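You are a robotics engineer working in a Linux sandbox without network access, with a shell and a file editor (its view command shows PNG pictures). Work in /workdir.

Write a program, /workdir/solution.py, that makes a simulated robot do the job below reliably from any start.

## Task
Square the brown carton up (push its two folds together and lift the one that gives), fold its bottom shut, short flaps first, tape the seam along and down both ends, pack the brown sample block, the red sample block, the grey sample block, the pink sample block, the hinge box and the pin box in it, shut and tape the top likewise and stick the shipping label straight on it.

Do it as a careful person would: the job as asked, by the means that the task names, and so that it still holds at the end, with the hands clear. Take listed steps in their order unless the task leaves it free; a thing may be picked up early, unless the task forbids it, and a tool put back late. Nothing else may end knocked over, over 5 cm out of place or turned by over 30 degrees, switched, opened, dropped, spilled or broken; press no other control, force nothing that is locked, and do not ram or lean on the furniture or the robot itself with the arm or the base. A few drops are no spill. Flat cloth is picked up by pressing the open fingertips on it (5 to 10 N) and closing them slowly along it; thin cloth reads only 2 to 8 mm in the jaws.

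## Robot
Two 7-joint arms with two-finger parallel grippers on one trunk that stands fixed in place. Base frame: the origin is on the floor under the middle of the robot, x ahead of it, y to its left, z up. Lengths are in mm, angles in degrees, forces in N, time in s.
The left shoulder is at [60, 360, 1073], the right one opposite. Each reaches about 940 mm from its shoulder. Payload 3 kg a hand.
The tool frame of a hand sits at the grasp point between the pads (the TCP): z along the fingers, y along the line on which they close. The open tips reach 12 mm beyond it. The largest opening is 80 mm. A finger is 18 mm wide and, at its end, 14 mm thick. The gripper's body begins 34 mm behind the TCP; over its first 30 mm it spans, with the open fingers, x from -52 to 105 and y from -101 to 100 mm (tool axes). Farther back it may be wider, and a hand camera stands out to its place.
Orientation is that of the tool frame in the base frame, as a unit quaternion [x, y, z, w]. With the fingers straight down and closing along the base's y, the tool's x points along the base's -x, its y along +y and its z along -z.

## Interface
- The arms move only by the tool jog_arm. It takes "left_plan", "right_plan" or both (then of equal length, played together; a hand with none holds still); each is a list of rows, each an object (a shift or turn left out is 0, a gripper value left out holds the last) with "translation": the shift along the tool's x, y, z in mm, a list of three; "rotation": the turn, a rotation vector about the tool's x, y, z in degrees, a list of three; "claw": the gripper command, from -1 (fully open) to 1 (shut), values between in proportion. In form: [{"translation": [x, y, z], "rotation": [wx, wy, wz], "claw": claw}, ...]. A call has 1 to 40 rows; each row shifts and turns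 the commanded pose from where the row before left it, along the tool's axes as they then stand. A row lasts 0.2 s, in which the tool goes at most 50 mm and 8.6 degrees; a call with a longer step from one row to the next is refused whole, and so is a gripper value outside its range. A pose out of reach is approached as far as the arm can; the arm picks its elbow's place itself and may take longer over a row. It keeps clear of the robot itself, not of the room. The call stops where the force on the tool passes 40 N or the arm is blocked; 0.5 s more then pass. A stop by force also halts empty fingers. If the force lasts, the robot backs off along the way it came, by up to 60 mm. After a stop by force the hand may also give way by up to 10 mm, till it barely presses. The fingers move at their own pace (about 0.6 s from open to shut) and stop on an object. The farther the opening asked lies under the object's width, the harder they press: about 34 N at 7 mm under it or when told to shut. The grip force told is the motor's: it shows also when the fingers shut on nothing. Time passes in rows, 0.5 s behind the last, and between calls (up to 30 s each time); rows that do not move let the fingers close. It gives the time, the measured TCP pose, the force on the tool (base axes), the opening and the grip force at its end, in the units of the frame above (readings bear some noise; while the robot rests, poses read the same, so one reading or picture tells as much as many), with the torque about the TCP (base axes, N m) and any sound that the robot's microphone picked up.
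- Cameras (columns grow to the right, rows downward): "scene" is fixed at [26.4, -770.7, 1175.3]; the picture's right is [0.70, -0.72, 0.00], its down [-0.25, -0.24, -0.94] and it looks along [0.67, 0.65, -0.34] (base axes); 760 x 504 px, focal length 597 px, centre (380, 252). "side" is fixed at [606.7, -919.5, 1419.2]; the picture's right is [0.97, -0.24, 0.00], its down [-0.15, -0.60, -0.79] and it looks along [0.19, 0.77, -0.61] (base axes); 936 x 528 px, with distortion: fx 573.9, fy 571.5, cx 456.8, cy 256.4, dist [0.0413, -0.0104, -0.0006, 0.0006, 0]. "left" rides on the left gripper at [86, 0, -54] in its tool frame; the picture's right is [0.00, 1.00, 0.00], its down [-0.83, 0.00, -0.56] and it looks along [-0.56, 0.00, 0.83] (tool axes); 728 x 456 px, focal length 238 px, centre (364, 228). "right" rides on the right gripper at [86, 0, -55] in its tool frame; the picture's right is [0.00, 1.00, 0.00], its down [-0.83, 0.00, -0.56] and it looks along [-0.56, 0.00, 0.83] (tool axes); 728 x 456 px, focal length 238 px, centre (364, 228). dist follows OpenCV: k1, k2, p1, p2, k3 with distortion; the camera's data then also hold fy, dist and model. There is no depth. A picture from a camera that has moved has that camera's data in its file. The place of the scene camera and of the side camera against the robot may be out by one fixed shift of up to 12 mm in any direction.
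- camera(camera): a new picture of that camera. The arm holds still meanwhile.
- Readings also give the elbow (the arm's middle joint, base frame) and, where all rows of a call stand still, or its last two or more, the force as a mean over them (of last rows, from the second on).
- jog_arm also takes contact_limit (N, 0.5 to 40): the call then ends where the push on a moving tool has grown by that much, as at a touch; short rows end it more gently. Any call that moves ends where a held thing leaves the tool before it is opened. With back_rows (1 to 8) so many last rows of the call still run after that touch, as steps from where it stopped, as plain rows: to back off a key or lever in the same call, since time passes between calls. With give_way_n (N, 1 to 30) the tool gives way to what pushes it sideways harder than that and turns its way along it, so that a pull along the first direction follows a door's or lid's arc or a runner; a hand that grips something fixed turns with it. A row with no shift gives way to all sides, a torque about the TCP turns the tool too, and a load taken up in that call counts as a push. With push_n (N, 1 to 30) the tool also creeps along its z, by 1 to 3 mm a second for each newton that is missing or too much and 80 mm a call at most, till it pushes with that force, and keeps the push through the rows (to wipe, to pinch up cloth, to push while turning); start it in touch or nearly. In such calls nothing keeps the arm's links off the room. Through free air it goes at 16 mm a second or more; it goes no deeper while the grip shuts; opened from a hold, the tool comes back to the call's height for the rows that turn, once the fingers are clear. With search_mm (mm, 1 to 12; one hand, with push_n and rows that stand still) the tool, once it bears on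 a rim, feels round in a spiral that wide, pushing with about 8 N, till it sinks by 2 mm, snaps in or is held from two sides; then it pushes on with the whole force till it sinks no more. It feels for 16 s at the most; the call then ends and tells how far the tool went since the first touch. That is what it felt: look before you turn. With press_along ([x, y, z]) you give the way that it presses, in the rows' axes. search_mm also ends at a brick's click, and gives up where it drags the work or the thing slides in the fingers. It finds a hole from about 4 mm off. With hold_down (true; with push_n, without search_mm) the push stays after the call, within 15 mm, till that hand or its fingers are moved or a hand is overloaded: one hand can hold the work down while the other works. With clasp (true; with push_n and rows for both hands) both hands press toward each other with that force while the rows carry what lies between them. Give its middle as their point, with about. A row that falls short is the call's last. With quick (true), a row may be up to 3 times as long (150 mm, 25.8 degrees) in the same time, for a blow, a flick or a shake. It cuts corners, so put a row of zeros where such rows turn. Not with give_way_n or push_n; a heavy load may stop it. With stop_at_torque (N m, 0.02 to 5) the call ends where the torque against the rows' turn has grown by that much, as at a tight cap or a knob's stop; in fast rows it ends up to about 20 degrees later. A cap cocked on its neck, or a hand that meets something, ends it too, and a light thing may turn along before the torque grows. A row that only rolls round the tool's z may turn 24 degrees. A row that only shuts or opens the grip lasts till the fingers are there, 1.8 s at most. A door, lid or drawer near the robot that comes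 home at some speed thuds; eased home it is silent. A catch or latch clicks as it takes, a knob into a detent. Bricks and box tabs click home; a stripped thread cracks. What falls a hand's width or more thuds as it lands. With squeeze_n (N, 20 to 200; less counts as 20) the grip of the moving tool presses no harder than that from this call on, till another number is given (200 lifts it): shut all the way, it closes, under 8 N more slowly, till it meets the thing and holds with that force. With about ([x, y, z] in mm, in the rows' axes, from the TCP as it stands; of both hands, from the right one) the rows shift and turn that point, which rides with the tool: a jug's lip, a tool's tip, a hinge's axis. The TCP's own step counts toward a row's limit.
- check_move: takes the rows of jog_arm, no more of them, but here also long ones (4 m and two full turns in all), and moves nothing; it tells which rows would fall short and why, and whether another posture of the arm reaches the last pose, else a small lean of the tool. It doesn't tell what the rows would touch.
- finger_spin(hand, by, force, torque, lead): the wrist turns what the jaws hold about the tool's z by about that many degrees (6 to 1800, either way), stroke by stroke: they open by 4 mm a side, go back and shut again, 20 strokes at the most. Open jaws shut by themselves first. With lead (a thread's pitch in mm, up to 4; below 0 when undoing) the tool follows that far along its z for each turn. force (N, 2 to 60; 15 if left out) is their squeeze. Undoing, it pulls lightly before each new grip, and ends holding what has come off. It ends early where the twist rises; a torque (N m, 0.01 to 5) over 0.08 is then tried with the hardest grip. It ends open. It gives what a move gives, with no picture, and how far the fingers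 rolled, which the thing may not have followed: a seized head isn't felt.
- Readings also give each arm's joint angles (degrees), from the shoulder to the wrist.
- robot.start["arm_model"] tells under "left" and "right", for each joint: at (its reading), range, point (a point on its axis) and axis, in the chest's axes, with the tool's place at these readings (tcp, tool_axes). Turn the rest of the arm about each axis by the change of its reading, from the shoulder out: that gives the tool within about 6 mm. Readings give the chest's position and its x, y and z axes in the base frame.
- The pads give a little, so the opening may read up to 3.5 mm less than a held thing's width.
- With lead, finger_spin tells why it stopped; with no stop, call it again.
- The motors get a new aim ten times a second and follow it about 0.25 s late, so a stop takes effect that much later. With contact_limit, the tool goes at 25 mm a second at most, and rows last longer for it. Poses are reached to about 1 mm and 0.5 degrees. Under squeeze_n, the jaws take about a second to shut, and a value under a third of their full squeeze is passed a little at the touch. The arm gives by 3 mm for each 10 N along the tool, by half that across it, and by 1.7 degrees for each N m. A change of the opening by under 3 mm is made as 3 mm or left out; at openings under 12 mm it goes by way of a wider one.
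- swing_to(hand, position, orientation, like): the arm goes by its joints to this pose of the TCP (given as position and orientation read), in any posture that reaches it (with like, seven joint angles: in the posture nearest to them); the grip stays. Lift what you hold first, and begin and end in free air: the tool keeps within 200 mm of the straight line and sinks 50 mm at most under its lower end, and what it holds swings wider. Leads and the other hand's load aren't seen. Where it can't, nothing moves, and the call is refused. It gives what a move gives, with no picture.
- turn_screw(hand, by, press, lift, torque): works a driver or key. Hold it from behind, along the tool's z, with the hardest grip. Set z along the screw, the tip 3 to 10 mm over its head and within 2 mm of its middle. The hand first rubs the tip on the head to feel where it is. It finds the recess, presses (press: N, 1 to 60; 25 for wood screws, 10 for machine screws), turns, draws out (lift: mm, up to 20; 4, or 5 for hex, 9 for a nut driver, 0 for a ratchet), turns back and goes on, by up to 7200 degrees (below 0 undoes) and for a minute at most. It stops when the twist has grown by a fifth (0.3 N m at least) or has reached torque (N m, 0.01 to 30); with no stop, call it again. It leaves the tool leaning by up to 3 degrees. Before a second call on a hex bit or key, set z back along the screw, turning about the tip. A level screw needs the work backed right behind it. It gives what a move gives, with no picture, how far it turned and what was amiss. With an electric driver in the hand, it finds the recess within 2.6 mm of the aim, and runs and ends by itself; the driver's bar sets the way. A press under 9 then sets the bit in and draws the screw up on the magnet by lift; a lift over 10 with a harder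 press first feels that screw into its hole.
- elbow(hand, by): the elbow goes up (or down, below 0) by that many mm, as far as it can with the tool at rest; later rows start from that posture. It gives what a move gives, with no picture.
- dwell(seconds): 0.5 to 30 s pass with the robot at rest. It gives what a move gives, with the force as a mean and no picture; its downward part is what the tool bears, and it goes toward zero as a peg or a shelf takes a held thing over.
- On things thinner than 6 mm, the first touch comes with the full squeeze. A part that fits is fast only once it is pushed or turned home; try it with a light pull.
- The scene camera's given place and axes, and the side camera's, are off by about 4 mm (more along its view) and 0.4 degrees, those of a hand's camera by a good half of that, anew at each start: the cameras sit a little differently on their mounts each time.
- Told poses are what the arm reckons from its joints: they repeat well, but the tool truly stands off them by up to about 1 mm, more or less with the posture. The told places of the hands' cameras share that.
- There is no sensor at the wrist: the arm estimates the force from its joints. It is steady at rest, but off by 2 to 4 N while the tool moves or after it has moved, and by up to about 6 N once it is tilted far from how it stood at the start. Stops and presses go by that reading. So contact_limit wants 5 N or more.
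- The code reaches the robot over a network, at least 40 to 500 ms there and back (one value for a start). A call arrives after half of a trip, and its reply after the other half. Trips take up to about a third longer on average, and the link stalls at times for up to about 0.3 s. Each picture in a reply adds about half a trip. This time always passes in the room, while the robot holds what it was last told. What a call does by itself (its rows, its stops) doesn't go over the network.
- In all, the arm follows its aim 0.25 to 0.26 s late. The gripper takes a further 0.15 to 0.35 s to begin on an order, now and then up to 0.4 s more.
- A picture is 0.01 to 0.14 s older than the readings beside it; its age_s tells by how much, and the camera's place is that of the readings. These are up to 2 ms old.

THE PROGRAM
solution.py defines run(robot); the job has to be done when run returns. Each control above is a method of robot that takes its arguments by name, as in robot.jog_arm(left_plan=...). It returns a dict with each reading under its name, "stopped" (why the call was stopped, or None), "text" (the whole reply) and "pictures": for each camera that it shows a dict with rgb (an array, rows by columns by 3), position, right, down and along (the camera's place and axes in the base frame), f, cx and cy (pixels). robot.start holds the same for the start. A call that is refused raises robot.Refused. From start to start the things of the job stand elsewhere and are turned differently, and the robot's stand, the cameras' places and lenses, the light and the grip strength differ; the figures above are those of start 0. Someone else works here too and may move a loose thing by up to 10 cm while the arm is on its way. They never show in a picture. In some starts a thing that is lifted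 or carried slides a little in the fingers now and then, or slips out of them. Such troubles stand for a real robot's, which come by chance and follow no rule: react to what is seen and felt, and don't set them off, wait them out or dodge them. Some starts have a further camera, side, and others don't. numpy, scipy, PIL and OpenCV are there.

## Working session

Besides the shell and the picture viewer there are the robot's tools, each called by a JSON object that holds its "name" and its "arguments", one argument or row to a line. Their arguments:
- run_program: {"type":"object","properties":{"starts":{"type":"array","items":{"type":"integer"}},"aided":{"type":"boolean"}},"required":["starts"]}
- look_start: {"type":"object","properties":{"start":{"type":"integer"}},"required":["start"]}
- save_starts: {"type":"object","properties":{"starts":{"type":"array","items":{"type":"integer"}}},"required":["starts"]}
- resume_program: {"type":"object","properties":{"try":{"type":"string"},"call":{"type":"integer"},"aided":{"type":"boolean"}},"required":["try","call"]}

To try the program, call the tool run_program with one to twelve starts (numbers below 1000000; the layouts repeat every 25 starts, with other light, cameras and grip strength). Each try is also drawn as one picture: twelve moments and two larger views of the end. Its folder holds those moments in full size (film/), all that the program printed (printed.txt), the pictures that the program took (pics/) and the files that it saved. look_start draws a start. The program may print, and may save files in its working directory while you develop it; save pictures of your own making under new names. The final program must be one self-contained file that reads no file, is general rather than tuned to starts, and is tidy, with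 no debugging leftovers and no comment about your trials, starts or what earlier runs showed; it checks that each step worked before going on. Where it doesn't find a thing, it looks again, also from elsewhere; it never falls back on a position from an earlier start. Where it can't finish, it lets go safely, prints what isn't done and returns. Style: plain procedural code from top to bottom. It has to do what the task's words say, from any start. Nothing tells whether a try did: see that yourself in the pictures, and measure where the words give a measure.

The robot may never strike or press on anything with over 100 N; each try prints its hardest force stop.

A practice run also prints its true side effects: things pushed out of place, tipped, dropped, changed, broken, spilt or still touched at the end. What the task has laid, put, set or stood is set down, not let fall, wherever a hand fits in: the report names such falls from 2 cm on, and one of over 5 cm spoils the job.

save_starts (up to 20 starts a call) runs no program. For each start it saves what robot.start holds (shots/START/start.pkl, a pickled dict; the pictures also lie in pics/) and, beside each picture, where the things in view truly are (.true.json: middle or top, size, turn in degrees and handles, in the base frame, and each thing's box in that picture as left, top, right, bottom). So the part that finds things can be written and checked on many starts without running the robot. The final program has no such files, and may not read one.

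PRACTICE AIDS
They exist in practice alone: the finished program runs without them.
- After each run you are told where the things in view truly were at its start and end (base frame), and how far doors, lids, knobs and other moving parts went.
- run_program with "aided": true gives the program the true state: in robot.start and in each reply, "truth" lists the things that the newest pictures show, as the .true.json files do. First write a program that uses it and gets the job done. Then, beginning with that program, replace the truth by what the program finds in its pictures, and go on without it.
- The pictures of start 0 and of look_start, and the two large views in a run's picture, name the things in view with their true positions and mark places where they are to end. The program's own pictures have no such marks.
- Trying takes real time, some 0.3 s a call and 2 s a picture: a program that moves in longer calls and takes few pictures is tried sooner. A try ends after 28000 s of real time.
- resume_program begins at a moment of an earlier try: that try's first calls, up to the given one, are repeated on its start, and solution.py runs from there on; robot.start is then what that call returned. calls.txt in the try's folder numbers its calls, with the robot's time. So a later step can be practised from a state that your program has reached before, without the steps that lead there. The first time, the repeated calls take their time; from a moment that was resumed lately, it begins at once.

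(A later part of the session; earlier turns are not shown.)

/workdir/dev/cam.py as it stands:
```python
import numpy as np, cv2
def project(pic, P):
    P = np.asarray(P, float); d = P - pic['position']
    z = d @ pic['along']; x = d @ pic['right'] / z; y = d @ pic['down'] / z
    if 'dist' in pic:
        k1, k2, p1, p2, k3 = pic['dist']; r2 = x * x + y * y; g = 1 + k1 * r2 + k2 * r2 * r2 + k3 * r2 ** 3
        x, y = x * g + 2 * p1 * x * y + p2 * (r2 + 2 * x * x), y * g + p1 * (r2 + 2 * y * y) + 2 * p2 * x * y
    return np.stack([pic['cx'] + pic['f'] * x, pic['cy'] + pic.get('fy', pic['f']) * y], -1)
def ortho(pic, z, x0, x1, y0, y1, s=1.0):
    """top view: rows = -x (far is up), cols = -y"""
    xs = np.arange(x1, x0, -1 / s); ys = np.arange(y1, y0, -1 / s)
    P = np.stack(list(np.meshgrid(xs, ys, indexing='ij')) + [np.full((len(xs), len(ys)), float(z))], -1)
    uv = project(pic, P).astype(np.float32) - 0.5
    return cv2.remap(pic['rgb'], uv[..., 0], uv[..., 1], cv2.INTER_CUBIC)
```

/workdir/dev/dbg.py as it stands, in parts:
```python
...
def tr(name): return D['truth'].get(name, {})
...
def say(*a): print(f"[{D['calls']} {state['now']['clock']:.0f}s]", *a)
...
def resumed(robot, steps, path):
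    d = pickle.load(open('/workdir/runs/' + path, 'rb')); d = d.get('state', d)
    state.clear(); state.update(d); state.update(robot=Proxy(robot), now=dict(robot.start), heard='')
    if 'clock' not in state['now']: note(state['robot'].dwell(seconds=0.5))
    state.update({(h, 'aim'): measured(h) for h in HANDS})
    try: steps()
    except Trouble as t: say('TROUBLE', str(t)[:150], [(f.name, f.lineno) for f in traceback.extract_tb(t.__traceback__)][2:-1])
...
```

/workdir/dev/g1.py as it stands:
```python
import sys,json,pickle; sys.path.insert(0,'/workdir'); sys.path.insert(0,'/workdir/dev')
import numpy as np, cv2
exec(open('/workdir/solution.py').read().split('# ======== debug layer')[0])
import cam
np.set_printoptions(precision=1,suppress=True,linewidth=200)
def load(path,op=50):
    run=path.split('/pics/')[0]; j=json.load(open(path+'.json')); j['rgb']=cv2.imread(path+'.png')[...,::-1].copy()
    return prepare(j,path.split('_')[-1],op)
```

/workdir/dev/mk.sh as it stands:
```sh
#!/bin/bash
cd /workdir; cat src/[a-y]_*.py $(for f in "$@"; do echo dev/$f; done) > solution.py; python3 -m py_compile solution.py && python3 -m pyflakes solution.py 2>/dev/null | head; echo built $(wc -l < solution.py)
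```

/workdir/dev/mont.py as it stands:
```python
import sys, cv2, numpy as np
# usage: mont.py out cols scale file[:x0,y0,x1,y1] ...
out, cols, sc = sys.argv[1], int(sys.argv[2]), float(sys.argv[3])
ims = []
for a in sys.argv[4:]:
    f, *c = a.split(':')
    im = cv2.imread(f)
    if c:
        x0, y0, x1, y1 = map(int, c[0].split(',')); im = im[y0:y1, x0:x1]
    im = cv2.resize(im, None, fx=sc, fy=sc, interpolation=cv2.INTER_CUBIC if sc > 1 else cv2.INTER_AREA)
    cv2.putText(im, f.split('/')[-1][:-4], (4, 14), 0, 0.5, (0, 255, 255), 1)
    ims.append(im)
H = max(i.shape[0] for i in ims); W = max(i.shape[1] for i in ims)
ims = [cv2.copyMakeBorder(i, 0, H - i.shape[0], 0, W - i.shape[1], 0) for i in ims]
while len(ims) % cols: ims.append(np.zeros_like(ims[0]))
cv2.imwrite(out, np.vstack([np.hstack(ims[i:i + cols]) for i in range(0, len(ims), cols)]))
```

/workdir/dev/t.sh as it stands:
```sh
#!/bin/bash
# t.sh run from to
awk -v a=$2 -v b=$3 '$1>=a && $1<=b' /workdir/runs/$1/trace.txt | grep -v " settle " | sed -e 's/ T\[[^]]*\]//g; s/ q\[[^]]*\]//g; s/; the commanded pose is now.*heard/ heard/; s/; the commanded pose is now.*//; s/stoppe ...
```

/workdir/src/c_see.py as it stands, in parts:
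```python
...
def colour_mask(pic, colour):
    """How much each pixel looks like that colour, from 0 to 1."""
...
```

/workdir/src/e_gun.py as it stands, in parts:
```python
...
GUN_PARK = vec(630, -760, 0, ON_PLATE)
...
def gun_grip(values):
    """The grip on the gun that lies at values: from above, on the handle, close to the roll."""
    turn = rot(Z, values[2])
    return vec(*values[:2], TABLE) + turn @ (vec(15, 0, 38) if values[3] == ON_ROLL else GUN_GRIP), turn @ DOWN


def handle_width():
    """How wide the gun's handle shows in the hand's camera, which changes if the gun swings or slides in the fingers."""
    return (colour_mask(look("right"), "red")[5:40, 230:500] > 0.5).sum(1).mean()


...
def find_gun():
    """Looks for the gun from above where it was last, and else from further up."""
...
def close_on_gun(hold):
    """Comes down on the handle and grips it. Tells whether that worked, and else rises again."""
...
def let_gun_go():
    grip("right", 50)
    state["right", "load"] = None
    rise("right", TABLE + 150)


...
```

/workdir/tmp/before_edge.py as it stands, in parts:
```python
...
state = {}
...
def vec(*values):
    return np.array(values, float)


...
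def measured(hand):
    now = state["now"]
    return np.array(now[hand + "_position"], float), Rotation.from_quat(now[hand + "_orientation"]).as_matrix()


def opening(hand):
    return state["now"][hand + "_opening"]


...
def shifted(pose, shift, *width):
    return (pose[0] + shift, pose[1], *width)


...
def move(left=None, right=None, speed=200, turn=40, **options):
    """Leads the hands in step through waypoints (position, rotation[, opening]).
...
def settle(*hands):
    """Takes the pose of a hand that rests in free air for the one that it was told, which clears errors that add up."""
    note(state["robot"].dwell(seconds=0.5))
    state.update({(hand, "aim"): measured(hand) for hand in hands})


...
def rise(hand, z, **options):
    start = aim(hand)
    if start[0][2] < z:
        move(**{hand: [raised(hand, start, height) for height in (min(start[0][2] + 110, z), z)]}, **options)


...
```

```bash
cd /workdir && bash dev/t.sh 098_start223 116 744 130 | grep -v "find_gun\|close_on_gun.*o[45][09]\|let_gun_go\|hold_flaps\|carry_gun\|put_gun" | grep -v "o35\." | head -120; grep -n "grip_force\|grip force" runs/098_start223/pics/*.json | head -2
```

```text
132 267.3 close_on_gun [689, -759, 771] F[-0.9, -0.6, 0.3] o22.0  
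134 271.8 take_gun [689, -759, 915] F[-0.6, -1.7, -4.7] o22.0  
145 289.1 close_on_gun [692, -760, 768] F[-2.4, -0.1, -1.7] o22.0  
147 292.6 take_gun [692, -760, 860] F[-0.9, -0.9, -0.8] o0.0  12 (right hand): LEFT
149 295.7 take_gun [692, -759, 916] F[-2.0, -0.5, -1.8] o0.0  
158 307.7 close_on_gun [666, -784, 771] F[-3.2, -1.1, 1.1] o22.0  
160 312.2 take_gun [665, -784, 915] F[-2.6, -1.0, -7.0] o22.0  
172 328.8 close_on_gun [666, -784, 771] F[-1.0, 0.3, -0.1] o22.0  
174 333.3 take_gun [667, -784, 915] F[-1.8, 0.5, -6.3] o22.0  
185 349.1 close_on_gun [668, -784, 769] F[-0.9, -1.2, 0.1] o22.0  
187 353.9 take_gun [669, -783, 914] F[-1.4, -0.9, -4.6] o22.0  
198 369.2 close_on_gun [668, -783, 768] F[-0.7, -1.5, -2.1] o22.0  
200 373.7 take_gun [669, -783, 913] F[-1.7, -1.8, -7.8] o22.0  
211 391.3 close_on_gun [670, -782, 768] F[-1.9, -1.9, 0.8] o22.0  
213 395.8 take_gun [671, -782, 911] F[-0.5, -2.6, -5.1] o22.0  
224 412.3 close_on_gun [672, -782, 767] F[0.3, -1.4, 1.9] o22.0  
226 417.6 take_gun [673, -780, 910] F[-0.9, -2.0, -6.3] o22.0  
237 433.8 close_on_gun [673, -781, 765] F[-1.9, 0.5, -0.3] o22.0  
239 438.5 take_gun [674, -781, 910] F[0.2, -0.7, -3.8] o22.0  
250 456.8 close_on_gun [676, -780, 766] F[-2.4, -0.2, 0.5] o22.0  
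252 461.3 take_gun [676, -780, 911] F[-1.0, -0.8, -4.9] o22.0  
263 477.7 close_on_gun [676, -779, 766] F[-2.3, -1.5, -0.4] o22.0  
265 482.2 take_gun [676, -779, 909] F[-0.3, -0.3, -6.2] o22.0  
276 498.4 close_on_gun [678, -778, 765] F[-2.6, -0.8, 1.9] o22.0  
278 503.0 take_gun [679, -777, 910] F[-2.2, -0.8, -5.6] o22.0  
284 514.3 draw_back [548, -172, 1041] F[-1.9, -1.2, 1.0] o36.1  
285 517.3 draw_back [612, 92, 1114] F[-4.1, -1.5, 2.8] o0.0  
286 519.9 back_off [680, -778, 1071] F[-1.0, -1.5, -2.3] o50.2  
288 524.0 find_carton [624, -28, 1141] F[-1.2, 0.1, 0.8] o0.0 | [626, -499, 1143] F[-3.2, -1.6, -0.2] o50.2  
291 529.4 carry_between_hands [557, -178, 982] F[-1.0, -2.1, 0.5] o59.7 | [798, -340, 984] F[-3.0, -0.6, -0.8] o60.0  
292 531.0 carry_between_hands [556, -178, 912] F[-0.9, -1.3, 2.8] o59.7 | [799, -339, 914] F[-2.6, -1.7, -0.8] o60.0  
294 533.9 carry_between_hands [565, -185, 916] F[-15.9, 11.4, 0.2] o59.7 | [786, -339, 917] F[14.6, -13.5, -3.1] o60.0  
295 535.9 carry_between_hands [586, -181, 917] F[-11.9, 10.6, 1.5] o59.7 | [783, -365, 918] F[10.8, -12.5, -1.4] o60.0  
296 537.5 carry_between_hands [572, -168, 913] F[-0.2, -1.2, -1.3] o59.7 | [797, -372, 912] F[-2.2, -0.2, 1.8] o60.0  
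297 538.6 carry_between_hands [557, -154, 983] F[-1.0, -0.7, 0.1] o59.7 | [812, -385, 981] F[-3.4, -1.5, -2.1] o60.0  
298 541.2 find_carton [625, -35, 1142] F[-0.9, -1.1, -0.5] o59.7 | [623, -505, 1140] F[-1.6, -0.9, -1.0] o60.0  
315 570.0 close_on_gun [680, -778, 772] F[0.1, -1.2, -0.2] o22.0  
317 574.5 take_gun [680, -778, 916] F[-3.2, -2.1, -5.1] o22.0  
329 591.6 close_on_gun [680, -777, 771] F[-2.3, -1.5, -1.2] o22.0  
331 596.1 take_gun [680, -777, 916] F[-2.0, -1.5, -5.4] o22.0  
342 612.3 close_on_gun [682, -776, 769] F[0.5, -2.6, 0.1] o22.0  
344 616.9 take_gun [683, -776, 913] F[-2.1, -1.6, -6.0] o22.0  
355 632.3 close_on_gun [683, -775, 770] F[-1.1, -2.5, 2.5] o22.0  
357 636.8 take_gun [684, -775, 913] F[0.2, -1.2, -4.8] o22.0  
368 652.1 close_on_gun [685, -775, 768] F[-1.8, -0.2, 1.1] o22.0  
370 656.6 take_gun [685, -774, 913] F[-2.8, -2.6, -7.1] o22.0  
382 672.2 close_on_gun [703, -774, 772] F[-0.9, -1.4, 1.2] o22.0  
384 676.7 take_gun [703, -773, 915] F[0.0, -2.2, -4.0] o22.0  
396 693.0 close_on_gun [706, -773, 771] F[-0.6, -0.4, -0.5] o22.0  
398 697.7 take_gun [706, -773, 915] F[-1.9, -2.2, -6.7] o22.0  
409 713.6 close_on_gun [706, -774, 770] F[-2.2, -1.9, 0.5] o22.0  
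411 718.3 take_gun [707, -774, 914] F[-0.5, -1.3, -4.0] o22.0  
422 735.0 close_on_gun [707, -773, 769] F[-0.1, -2.4, -0.7] o22.0  
424 739.5 take_gun [706, -773, 915] F[-0.8, -2.2, -6.3] o22.0  
435 755.0 close_on_gun [708, -773, 770] F[-1.2, -0.2, 1.3] o22.0  
437 759.5 take_gun [707, -773, 914] F[-1.5, -2.4, -6.6] o22.0  
449 775.9 close_on_gun [705, -772, 770] F[-1.2, -1.7, -0.4] o22.0  
451 780.5 take_gun [706, -772, 915] F[-1.6, -3.2, -5.7] o22.0  
462 796.0 close_on_gun [706, -772, 771] F[-0.9, -0.3, -0.8] o22.0  
464 800.6 take_gun [707, -772, 916] F[-0.3, -2.1, -5.8] o22.0  
471 814.6 draw_back [663, 102, 1114] F[-2.1, -1.5, 2.5] o0.0  
472 817.4 back_off [709, -773, 1078] F[-1.4, -1.6, -1.1] o50.2  
474 821.4 find_carton [628, -25, 1142] F[-1.6, -2.3, 0.7] o0.0 | [627, -497, 1144] F[-1.3, -2.6, -1.7] o50.2  
491 848.9 close_on_gun [709, -770, 770] F[-1.8, -2.9, -0.4] o22.0  
493 853.5 take_gun [709, -770, 913] F[-1.8, -1.9, -6.4] o22.0  
504 870.1 close_on_gun [710, -768, 768] F[-1.5, -1.2, 0.4] o22.0  
506 874.7 take_gun [709, -768, 912] F[-1.3, -2.1, -6.6] o22.0  
517 890.5 close_on_gun [711, -765, 768] F[-3.1, -1.0, 2.8] o22.0  
519 895.0 take_gun [710, -766, 912] F[-1.0, -1.4, -5.7] o22.0  
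530 910.6 close_on_gun [712, -764, 768] F[-1.6, 0.0, 0.7] o22.0  
532 915.1 take_gun [711, -765, 912] F[0.2, -0.7, -5.3] o22.0  
543 931.5 close_on_gun [712, -762, 767] F[-0.2, -2.0, -0.4] o22.0  
545 936.2 take_gun [712, -763, 912] F[-0.1, -2.0, -5.5] o22.0  
556 951.4 close_on_gun [713, -761, 768] F[-1.6, 0.6, -1.4] o22.0  
558 955.9 take_gun [712, -761, 912] F[-0.2, -1.9, -6.3] o22.0  
569 971.9 close_on_gun [713, -759, 766] F[-0.6, -1.4, -0.9] o22.0  
571 976.4 take_gun [713, -760, 911] F[-0.6, -2.7, -5.2] o22.0  
582 992.5 close_on_gun [713, -758, 765] F[-1.9, -0.4, -2.4] o22.0  
584 997.1 take_gun [714, -758, 911] F[-0.6, 0.3, -5.0] o22.0  
595 1013.2 close_on_gun [715, -755, 766] F[-0.7, -0.4, 0.1] o22.0  
597 1017.7 take_gun [715, -756, 910] F[1.5, -1.1, -6.3] o22.0  
608 1033.7 close_on_gun [714, -753, 766] F[-1.2, -0.3, -1.1] o22.0  
610 1038.2 take_gun [714, -754, 910] F[-1.6, -1.8, -5.6] o22.0  
621 1054.1 close_on_gun [716, -752, 766] F[-1.4, 0.7, 0.1] o22.0  
623 1058.6 take_gun [716, -752, 910] F[-0.6, -1.9, -4.8] o22.0  
634 1075.0 close_on_gun [717, -750, 765] F[-1.0, 0.2, 0.0] o22.0  
636 1079.5 take_gun [716, -751, 909] F[-0.9, -0.3, -7.8] o22.0  
642 1090.2 draw_back [565, -154, 1045] F[-2.0, 0.8, -0.9] o36.1  
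643 1093.3 draw_back [646, 107, 1118] F[-1.7, -1.7, 2.7] o0.0  
644 1096.1 back_off [716, -751, 1072] F[-0.8, -0.5, -2.7] o50.2  
646 1099.9 find_carton [627, -18, 1143] F[-2.8, -0.7, -0.8] o0.0 | [627, -491, 1143] F[-1.5, -1.1, -0.8] o50.2  
649 1104.6 carry_between_hands [576, -159, 983] F[-0.3, -0.2, 1.3] o60.0 | [802, -339, 984] F[-1.2, 0.3, -1.2] o60.0  
650 1106.2 carry_between_hands [578, -161, 925] F[2.2, -1.5, 6.6] o60.0 | [803, -338, 927] F[-2.3, -1.1, 6.3] o60.0  
652 1108.8 carry_between_hands [586, -166, 916] F[-12.5, 11.4, -0.5] o60.0 | [793, -337, 918] F[11.3, -11.1, -2.3] o60.0  
653 1110.8 carry_between_hands [586, -180, 916] F[-12.6, 13.1, 0.3] o60.0 | [783, -365, 918] F[10.6, -13.5, -2.1] o60.0  
654 1112.4 carry_between_hands [572, -167, 911] F[-0.2, -1.6, -0.4] o60.0 | [797, -372, 912] F[1.0, -1.0, -2.8] o60.0  
655 1113.4 carry_between_hands [557, -155, 982] F[0.5, -0.4, -0.8] o60.0 | [812, -385, 982] F[-2.7, -1.7, -2.0] o60.0  
656 1116.4 find_carton [624, -35, 1142] F[0.8, -1.2, -1.4] o60.0 | [623, -505, 1141] F[0.5, -0.6, -1.6] o60.0  
673 1145.8 close_on_gun [720, -751, 773] F[4.1, 0.4, 0.2] o22.0  
675 1150.3 take_gun [720, -750, 916] F[-1.4, -1.8, -4.7] o22.0  
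686 1166.2 close_on_gun [722, -751, 773] F[-2.3, -0.2, 1.5] o22.0  
688 1170.7 take_gun [722, -751, 917] F[-0.5, -0.6, -8.0] o22.0  
693 1186.7 feel_gun_length [761, -381, 1145] F[-0.6, 0.2, -5.3] o22.0  
695 1190.3 feel_gun_length [761, -380, 1110] F[-2.3, 1.2, -3.4] o22.0  14 (right hand): TOUCH; the 
697 1192.8 feel_gun_length [761, -380, 1130] F[-1.2, -0.9, -5.4] o22.0  
698 1197.2 roll [901, -438, 991] F[0.1, 1.1, -4.0] o22.0  
700 1199.8 roll [890, -431, 1004] F[1.0, 0.6, -4.2] o22.8  heard: rip
701 1201.8 roll [890, -431, 1024] F[0.6, -1.1, -4.8] o22.8  heard: rip
702 1203.8 roll [889, -431, 1044] F[0.4, -0.9, -5.9] o23.2  heard: rip
703 1209.4 roll [807, -361, 1117] F[-0.1, 1.2, -5.3] o22.0  
705 1211.8 roll [802, -355, 1113] F[1.4, 0.4, 4.9] o22.0  heard: rip
706 1213.4 roll [787, -342, 1113] F[1.4, -1.3, 4.9] o22.0  heard: rip
707 1215.0 roll [771, -330, 1113] F[0.5, -3.1, 4.8] o22.0  heard: rip
708 1216.6 roll [756, -317, 1113] F[0.0, -1.6, 4.8] o22.0  heard: rip
709 1218.2 roll [741, -304, 1113] F[1.8, -1.0, 7.6] o22.0  heard: rip
710 1219.8 roll [726, -291, 1113] F[3.2, -1.4, 9.6] o22.0  heard: rip
711 1224.6 steady_carton [708, -152, 976] F[-3.0, -0.5, 2.8] o0.0  
712 1225.8 steady_carton [689, -175, 954] F[-1.9, -0.1, 1.8] o0.0  
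714 1228.0 steady_carton [688, -175, 944] F[-4.3, 0.0, 15.8] o0.0  
715 1229.6 roll [710, -278, 1113] F[0.7, -0.2, 6.2] o22.0  heard: rip
```

```bash
cd /workdir && ls runs/098_start223/pics/*.png | sed 's/.*pics.//' | tr '\n' ' ' | cut -c1-900
```

```text
000_left.png 000_right.png 000_scene.png 000_side.png 002_left.png 003_right.png 005_left.png 006_right.png 009_left.png 010_right.png 015_left.png 026_left.png 030_left.png 050_right.png 052_right.png 058_right.png 060_right.png 068_right.png 070_right.png 078_right.png 098_left.png 099_right.png 114_left.png 115_right.png 127_left.png 128_right.png 135_left.png 136_right.png 144_left.png 145_right.png 154_left.png 155_right.png 157_right.png 163_right.png 165_right.png 172_right.png 177_right.png 184_right.png 186_right.png 191_right.png 194_right.png 201_right.png 207_right.png 209_right.png 215_right.png 221_right.png 223_right.png 229_right.png 235_right.png 237_right.png 243_right.png 249_right.png 251_right.png 257_right.png 263_right.png 265_right.png 271_right.png 277_right.png 279_right.png 285_right.png 291_right.png 293_right.png 299_right.png 305_right.png 307_right.png 313_
```

```bash
cd /workdir && P=runs/098_start223/pics; python3 dev/mont.py tmp/m.png 3 0.6 $P/157_right.png $P/163_right.png $P/165_right.png $P/191_right.png $P/194_right.png $P/209_right.png; cat > dev/g12.py <<'E'
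exec(open('/workdir/dev/g1.py').read())
import glob
run=sys.argv[1]
out=[]
for f in sorted(glob.glob(f'/workdir/runs/{run}/pics/*_right.png')):
    p=load(f[:-4],22); m=colour_mask(p,'red')
    w=(m[5:40,230:500]>0.5).sum(1).mean()
    if w>40: out.append(f"{f.split('/')[-1][:3]}:{w:.0f}@{p['position'][2]:.0f}")
print(' '.join(out))
E
python3 dev/g12.py 098_start223
```

```text
058:138@825 060:138@870 163:139@825 165:270@969 177:147@822 191:140@824 194:270@969 207:137@825 209:270@970 221:141@824 223:270@969 235:144@823 237:270@967 249:146@822 251:270@966 263:147@822 265:270@965 277:154@820 279:270@965 291:152@820 293:270@965 305:154@820 307:270@964 318:154@820 321:270@964 360:135@826 362:270@970 374:138@825 377:270@970 388:144@823 390:270@968 402:140@824 404:253@968 415:144@823 417:270@967 430:136@826 432:270@970 444:138@825 447:270@969 458:140@824 460:270@969 472:143@824 474:270@969 485:141@824 487:270@969 500:138@825 502:270@970 513:136@826 515:270@970 543:143@823 545:267@967 557:149@821 559:270@966 570:149@822 572:270@966 584:148@822 586:270@966 597:150@821 599:270@966 610:147@822 613:270@966 624:153@821 626:270@964 637:158@819 639:270@965 651:153@820 653:270@964 664:156@820 666:270@964 677:155@820 679:270@964 691:157@819 693:270@963 731:133@827 733:264@971 744:134@827 746:135@971 750:136@1201 752:136@1230
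```

View /workdir/tmp/m.png

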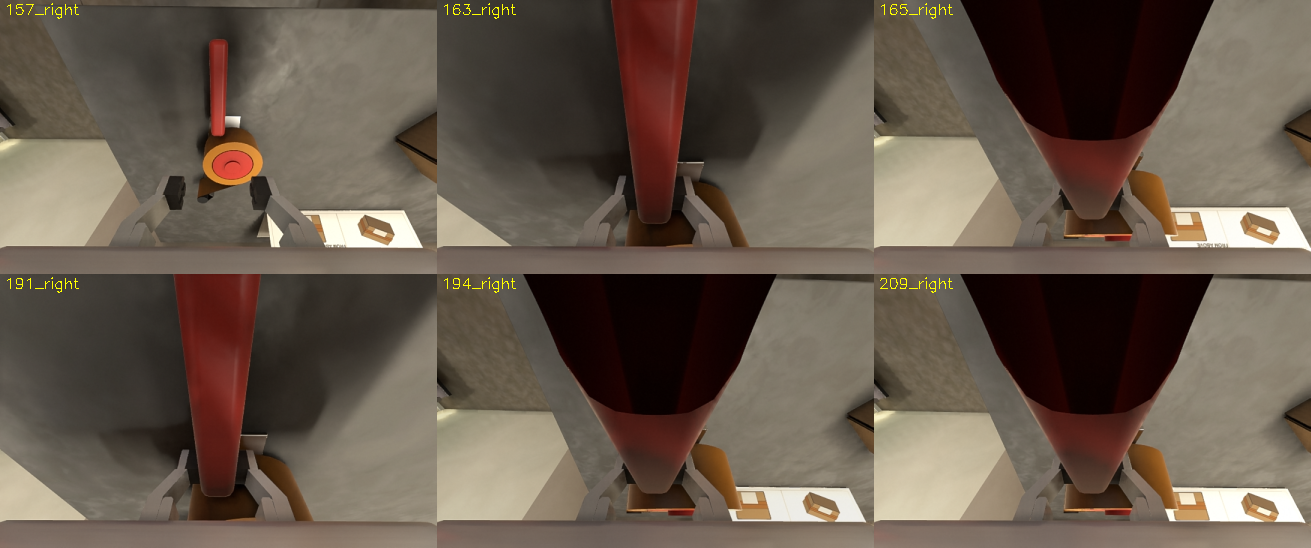

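```bash
cd /workdir && for s in 222 212 201; do echo "== $s"; python3 dev/g12.py 098_start$s; grep -n "thud\|held thing left" runs/098_start$s/trace.txt | sed -e 's/ T\[[^]]*\]//g; s/ q\[[^]]*\]//g; s/; the commanded pose is now.*heard/ heard/; s/; the commanded pose is now.*//' | cut -c1-150; done; echo; bash dev/t.sh 098_start212 490 512 130; echo; bash dev/t.sh 098_start201 410 450 130 | grep -v "o35\."
```

```text
== 222
112:157@825 115:156@870 213:159@824 215:160@969 219:268@1200 233:160@824 235:161@968 239:268@1199 253:159@824 255:161@968 259:268@1197 273:163@823 275:164@967 279:268@1196 293:171@821 295:173@966 298:268@1194 329:153@826 332:153@970 335:153@1200 337:153@1230 419:155@825 422:154@971 425:155@1201 427:155@1230 510:158@824 512:157@969 515:158@1202 517:158@1231
== 212
101:151@826 103:150@871 203:155@824 205:154@969 209:154@1200 211:154@1231 475:164@822 477:111@966 489:150@826 491:150@970 494:149@1115 497:149@1146
271:322 628.1 bring_item [617, 189, 787] F[0.8, 0.2, -0.2] o34.2 stopped in row 1 (left hand): the held thing left the tool
407:483 944.7 carry_gun [753, -568, 950] F[0.6, -3.4, 2.3] o0.0 stopped in row 29 (right hand): the held thing left the tool
== 201
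211:156@824 213:155@968 217:156@1199 219:155@1229 470:145@827 472:144@970
353:421 797.3 carry_gun [744, -678, 916] F[-2.6, 0.7, -0.4] o0.0 stopped in row 12 (right hand): the held thing left the tool

492 961.6 carry_between_hands [587, -169, 898] F[-0.3, 0.8, 1.2] o60.0 | [808, -354, 897] F[0.6, -1.2, 1.5] o60.2  
493 964.0 carry_between_hands [586, -169, 827] F[-0.6, 0.5, 1.7] o60.0 | [808, -354, 826] F[0.6, -1.6, 2.0] o60.2  
495 966.9 carry_between_hands [593, -178, 830] F[-8.9, 4.1, -1.8] o60.2 | [799, -347, 833] F[8.5, -6.0, -2.6] o60.4  
496 969.0 carry_between_hands [551, -210, 830] F[-4.6, 6.5, -1.8] o60.4 | [705, -428, 834] F[8.2, -6.6, -1.9] o60.2  
497 970.6 carry_between_hands [540, -194, 827] F[0.1, -0.4, 1.6] o60.0 | [715, -442, 828] F[-0.2, 0.8, 3.1] o60.2  
498 971.6 carry_between_hands [528, -177, 897] F[1.4, -0.1, 0.7] o60.0 | [727, -459, 898] F[0.0, -1.0, -0.7] o60.2  
499 975.0 find_carton [607, -85, 1056] F[-0.8, -1.8, 1.5] o60.0 | [608, -551, 1057] F[0.4, 0.4, 1.4] o60.2  
502 979.0 take_label [540, -600, 1101] F[1.5, -0.8, -0.2] o60.2  
503 982.9 find_label [747, 18, 978] F[-1.7, 0.2, -0.9] o80.0  
505 986.1 take_label [795, 4, 972] F[1.2, -2.0, -1.6] o40.0  
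506 987.9 take_label [796, 4, 832] F[0.6, -1.7, 1.2] o40.0  
508 990.2 take_label [815, -2, 821] F[0.6, -0.4, -1.4] o40.0  
509 992.6 take_label [816, -2, 843] F[3.4, -2.0, 0.8] o0.2  
510 993.5 take_label [814, -2, 843] F[1.8, -1.7, 0.6] o0.2  
511 996.3 take_label [767, 12, 992] F[1.4, -0.9, -1.4] o0.2  

412 782.7 find_gun [664, -760, 921] F[-0.6, 1.8, -2.0] o50.2  
414 785.1 close_on_gun [694, -760, 852] F[-1.4, 1.6, -0.8] o50.2  
415 786.0 close_on_gun [695, -760, 807] F[-1.9, 0.5, 0.3] o50.2  
416 788.0 close_on_gun [695, -760, 772] F[-1.1, 0.7, 0.2] o50.2  
417 789.4 close_on_gun [695, -760, 772] F[-2.3, 0.2, 0.7] o22.1  
419 793.8 take_gun [694, -760, 916] F[-2.3, 1.8, -6.8] o22.1  
421 797.3 carry_gun [744, -678, 916] F[-2.6, 0.7, -0.4] o0.0  12 (right hand): LEFT
422 798.5 carry_gun [614, -206, 859] F[-5.2, 6.4, 20.7] o36.0  
423 807.0 carry_gun [896, -464, 1030] F[-2.9, 1.4, -4.3] o0.0  
424 808.2 carry_gun [905, -455, 1043] F[-1.6, 1.8, -2.9] o0.0  
425 816.8 carry_gun [764, -656, 896] F[-0.8, 1.7, -1.4] o0.0  
426 820.1 carry_gun [692, -760, 891] F[-0.3, 2.3, -2.1] o0.0  
427 821.5 let_gun_go [692, -759, 892] F[-0.7, 2.1, -2.1] o49.6  
428 823.2 find_gun [660, -760, 920] F[-0.7, 2.8, -1.7] o49.6  
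430 826.8 find_gun [797, -499, 921] F[-1.6, 2.7, -1.2] o49.6  
432 829.8 draw_back [562, -162, 959] F[0.5, -0.5, -2.8] o36.0  
433 832.9 draw_back [653, 94, 1030] F[2.1, -1.6, -2.9] o0.0  
434 834.3 back_off [653, 93, 1078] F[1.2, 0.0, -3.3] o0.0  
435 836.6 back_off [797, -499, 1079] F[-2.0, 2.1, -2.9] o49.6  
437 841.1 find_carton [625, -34, 1058] F[-0.2, -0.3, -0.8] o0.0 | [625, -504, 1057] F[-0.4, 2.1, 0.0] o49.6  
440 845.5 hold_flaps_shut [629, -189, 970] F[-1.5, -1.0, -1.1] o36.0 | [709, -348, 964] F[-2.2, 0.4, -1.7] o0.0  
443 850.9 hold_flaps_shut [727, -330, 859] F[-7.1, 0.3, 15.5] o0.0  
445 855.4 hold_flaps_shut [757, -356, 962] F[-2.0, 2.4, -3.0] o0.0  
446 858.1 hold_flaps_shut [702, -438, 1045] F[-0.9, 2.1, -1.8] o0.0  
449 862.6 find_gun [798, -498, 922] F[-2.9, 0.8, 0.0] o50.2  
```

```bash
cd /workdir && bash dev/t.sh 098_start212 478 492 130; P=runs/098_start212/pics; ls $P/*.png | sed 's/.*pics.//' | tail -48 | head -22 | tr '\n' ' '; f=$(ls $P/*_right.png | tail -32 | head -4); python3 dev/mont.py tmp/m.png 3 0.6 $f $(ls runs/098_start201/pics/*_right.png | tail -1) $(ls $P/*_right.png | tail -36 | head -1)
```

```text
478 926.5 roll [525, -117, 940] F[-3.9, 3.1, -2.3] o22.0  heard: rip, snap
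479 928.0 draw_back [708, -153, 892] F[-0.7, -2.3, 0.6] o0.0  
480 931.2 draw_back [668, 100, 1032] F[0.1, -1.5, 1.6] o0.0  
481 932.8 lift_gun_off [496, -90, 942] F[-1.1, -3.7, -2.6] o22.0  
482 938.4 lift_gun_off [752, -323, 1106] F[-2.0, -1.4, -1.3] o22.0  
483 944.7 carry_gun [753, -568, 950] F[0.6, -3.4, 2.3] o0.0  29 (right hand): LEFT
484 949.3 carry_gun [692, -760, 891] F[0.6, -0.7, 0.5] o0.0  
485 950.8 let_gun_go [692, -760, 891] F[0.7, -0.6, 0.4] o50.2  
486 953.6 find_carton [625, -29, 1057] F[-0.8, -0.1, 0.9] o0.0 | [625, -499, 1058] F[-0.3, -1.6, 0.9] o50.2  
489 957.5 tape_is_whole [771, -456, 968] F[0.8, -0.5, 1.2] o50.2  
492 961.6 carry_between_hands [587, -169, 898] F[-0.3, 0.8, 1.2] o60.0 | [808, -354, 897] F[0.6, -1.2, 1.5] o60.2  
546_right.png 555_left.png 556_right.png 559_left.png 567_left.png 572_right.png 582_left.png 583_right.png 593_left.png 594_right.png 596_right.png 598_right.png 600_right.png 602_right.png 604_right.png 606_right.png 608_right.png 610_right.png 616_left.png 617_right.png 619_right.png 621_right.png 
```

View /workdir/tmp/m.png

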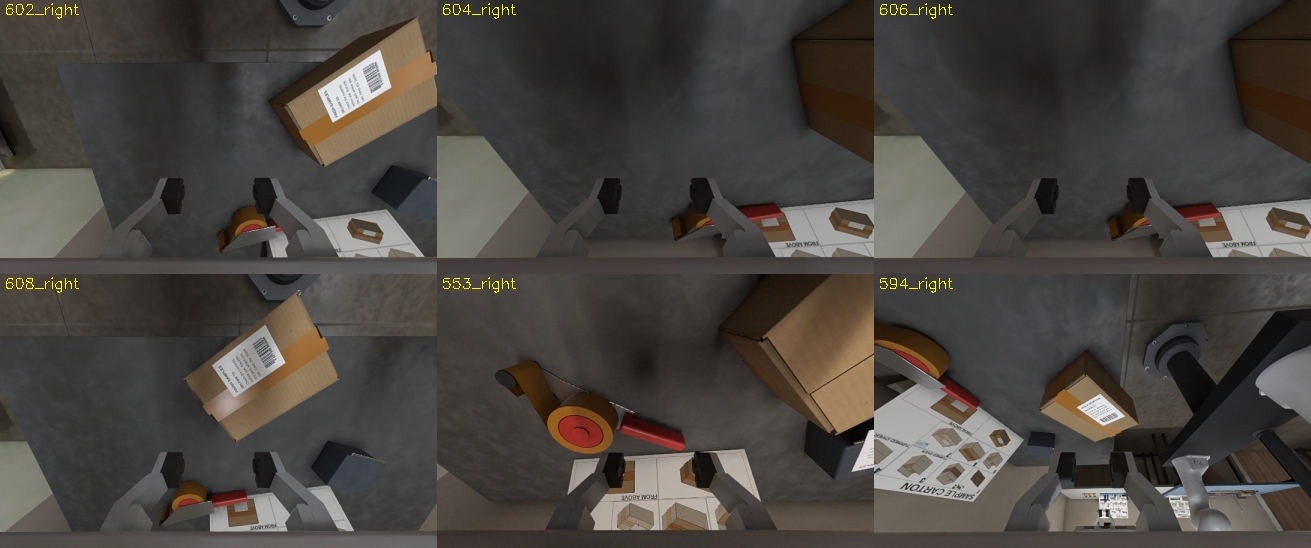

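```bash
cd /workdir && cat > dev/x1.py <<'E'

def run(robot):
    def steps():
        global GUN_GRIP
        state['gun'] = vec(630, -760, 0, 0)
        for u, z in [(62,31),(62,33),(62,35),(62,37),(62,39),(62,28),(62,25),(65,31),(65,34),(65,37),(68,31),(68,34),(59,31),(59,34),(59,37),(65,28)]:
            GUN_GRIP = vec(u, 0, z)
            rise('right', 900); settle('right')
            v = find_gun(); g = tr('red tape gun'); settle('right')
            hold = gun_grip(v)
            if not close_on_gun(hold): say(u, z, 'no grip'); continue
            ws = [handle_width()]; F = state['now']['right_grip_force']; o = opening('right'); zz = measured('right')[0][2]
            move(right=shifted(hold, 40 * Z), speed=40); ws.append(handle_width())
            for sp in (100, 250, 500):
                if abs(ws[-1] - ws[0]) > 15 or opening('right') < 10: break
                for _ in range(2):
                    move(right=shifted(hold, (40 + sp / 5) * Z), speed=sp, **({'quick': True} if sp > 250 else {}))
                    move(right=shifted(hold, 40 * Z), speed=100)
                ws.append(handle_width())
            say(u, z, 'F', F, 'o', o, 'z', zz, np.round(ws), 'gun', v, g.get('centre'), g.get('yaw'))
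            move(right=shifted(gun_grip(GUN_PARK), 40 * Z), speed=60)
            move(right=shifted(gun_grip(GUN_PARK), Z), speed=30); state['gun'] = GUN_PARK
            let_gun_go()
    resumed(robot, steps, '098_start223/state_fold_long_flaps.pkl')
E
bash dev/mk.sh dbg.py x1.py
```

```text
built 1930
```

{"name": "resume_program", "arguments": {
  "try": "098_start223",
  "call": 127,
  "aided": true
}}

```text
start 223: the program ran to its end; ended at 574 s after 280 calls; force stops 0; side effects: sp carton back bottom is still touched; sp carton front bottom is still touched; picture: runs/099_start223/film.png
truly, at the start (base frame, mm): brown carton middle [765.0, -216.0, 742.0], turned -90.0 degrees; sample block middle [649.0, 92.0, 751.0], turned -85.0 degrees; brown carton inside top [720.0, -216.0, 828.0], turned -90.0 degrees; sample block middle [725.0, 97.0, 751.0], turned -74.0 degrees; sample block middle [736.0, 212.0, 751.0], turned 95.0 degrees; sample block middle [723.0, -18.0, 751.0], turned 82.0 degrees; hinge box middle [631.0, 192.0, 756.0], turned 66.0 degrees; pin box middle [851.0, 167.0, 756.0], turned 33.0 degrees; shipping label middle [806.0, 10.0, 815.0], turned -90.0 degrees; brown carton front bottom flap middle [671.0, -216.0, 742.0], turned to 0.0 degrees (shut 90.0, open 0.0); brown carton left bottom flap middle [675.0, -181.0, 749.0], turned to 0.0 degrees (shut 90.0, open 0.0); brown carton back bottom flap middle [670.0, -386.0, 752.0], turned to 0.0 degrees (shut 90.0, open 0.0); brown carton right bottom flap middle [674.0, -421.0, 745.0], turned to -0.0 degrees (shut 90.0, open 0.0); brown carton left wall middle [765.0, -181.0, 749.0], turned to 2.0 degrees (shut 90.0, open 0.0); brown carton back wall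 middle [764.0, -386.0, 752.0], turned to 178.0 degrees (shut 90.0, open 0.0); brown carton right wall middle [764.0, -421.0, 745.0], turned to 2.0 degrees (shut 90.0, open 0.0)
truly, at the end (base frame, mm): brown carton middle [632.0, -335.0, 877.0], turned -34.0 degrees; sample block middle [649.0, 92.0, 751.0], turned -85.0 degrees; brown carton inside top [680.0, -262.0, 921.0], turned -34.0 degrees; sample block middle [725.0, 97.0, 751.0], turned -74.0 degrees; sample block middle [736.0, 212.0, 751.0], turned 95.0 degrees; sample block middle [656.0, 300.0, 751.0], turned 180.0 degrees; hinge box middle [631.0, 192.0, 756.0], turned 66.0 degrees; pin box middle [851.0, 167.0, 756.0], turned 33.0 degrees; shipping label middle [806.0, 10.0, 815.0], turned -90.0 degrees; brown carton left bottom flap middle [616.0, -222.0, 923.0], turned to 90.2 degrees (shut 90.0, open 0.0); brown carton left wall middle [581.0, -196.0, 876.0], turned to 87.7 degrees (shut 90.0, open 0.0); brown carton front bottom flap middle [656.0, -299.0, 927.0], turned to 90.0 degrees (shut 90.0, open 0.0); brown carton back bottom flap middle [710.0, -230.0, 927.0], turned to 90.1 degrees (shut 90.0, open 0.0); red tape gun middle [726.0, -743.0, 769.0], turned 0.0 degrees; brown carton back wall middle [734.0, -194.0, 877.0], turned to 92.3 degrees (shut 90.0, open 0.0); brown carton left top flap middle [582.0, -197.0, 787.0], turned to -0.0 degrees (shut 90.0, open 0.0)
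truly, parts that move: brown carton front bottom flap turns from 90 (shut) to 0 (open) degrees: 0 at the start, 0 to 90.3 on the way, 90 at the end; brown carton left bottom flap turns from 90 (shut) to 0 (open) degrees: 0 at the start, -0.5 to 171.8 on the way, 90.2 at the end; brown carton back bottom flap turns from 90 (shut) to 0 (open) degrees: 0 at the start, -3 to 90.3 on the way, 90.1 at the end; brown carton right bottom flap turns from 90 (shut) to 0 (open) degrees: -0 at the start, -0 to 172 on the way, 91.2 at the end; brown carton left wall turns from 90 (shut) to 0 (open) degrees: 2 at the start, 2 to 93.4 on the way, 87.7 at the end; brown carton back wall turns from 90 (shut) to 0 (open) degrees: 178 at the start, 86.6 to 178 on the way, 92.3 at the end; brown carton right wall turns from 90 (shut) to 0 (open) degrees: 2 at the start, 2 to 93.4 on the way, 87.7 at the end; brown carton right top flap turns from 90 (shut) to 0 (open) degrees: -0 at the start, -0 to 0.2 on the way, 0.2 at the end
[11 272s] 62 31 F 20.1 o 22.0 z 770.4 [141. 253.] gun [ 628.7 -757.9    0.     0. ] None None
[27 291s] 62 33 F 20.1 o 22.0 z 773.2 [132. 213.] gun [ 629.2 -759.6    0.3    0. ] [724.0, -742.0, 769.0] 0.0
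[43 310s] 62 35 F 19.8 o 22.0 z 775.3 [128. 212.] gun [ 632.4 -759.8    0.4    0. ] [726.0, -742.0, 769.0] 0.0
[59 328s] 62 37 F 20.3 o 22.0 z 776.7 [125. 199.] gun [ 632.6 -761.3   -0.     0. ] [727.0, -744.0, 769.0] 0.0
[75 346s] 62 39 F 20.2 o 22.0 z 779.8 [119. 181.] gun [ 632.  -759.3   -0.1    0. ] [726.0, -742.0, 769.0] 0.0
[91 364s] 62 28 F 19.8 o 22.0 z 767.8 [149. 265.] gun [ 631.7 -760.    -0.     0. ] [726.0, -743.0, 769.0] 0.0
[112 386s] 62 25 F 19.8 o 22.0 z 765.2 [156. 157. 270.] gun [ 630.8 -760.1   -0.     0. ] [725.0, -743.0, 769.0] 0.0
[133 408s] 65 31 F 19.7 o 22.0 z 770.7 [140. 140. 241.] gun [ 631.  -760.2    0.     0. ] [725.0, -743.0, 769.0] 0.0
[154 431s] 65 34 F 20.2 o 22.0 z 773.8 [130. 130. 206.] gun [ 633.  -760.8    0.5    0. ] [726.0, -743.0, 769.0] 0.0
[175 454s] 65 37 F 20.1 o 22.0 z 777.2 [124. 124. 194.] gun [ 631.6 -760.1    0.5    0. ] [725.0, -742.0, 769.0] 0.0
[196 477s] 68 31 F 19.9 o 22.0 z 772.0 [138. 138. 192.] gun [ 629.7 -760.1    0.2    0. ] [725.0, -743.0, 769.0] 0.0
[211 494s] 68 34 no grip
[223 507s] 59 31 F 20.4 o 22.0 z 771.5 [138. 244.] gun [ 635.1 -761.     0.3    0. ] [728.0, -743.0, 769.0] 0.0
[239 526s] 59 34 F 19.9 o 22.0 z 773.5 [131. 210.] gun [ 630.1 -760.     0.     0. ] [724.0, -743.0, 769.0] 0.0
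[255 545s] 59 37 F 20.0 o 22.0 z 777.4 [122. 188.] gun [ 631.2 -759.5   -0.     0. ] [725.0, -743.0, 769.0] 0.0
[276 567s] 65 28 F 19.9 o 22.0 z 768.9 [145. 145. 244.] gun [ 630.  -759.3    0.4    0. ] [724.0, -742.0, 769.0] 0.0
```

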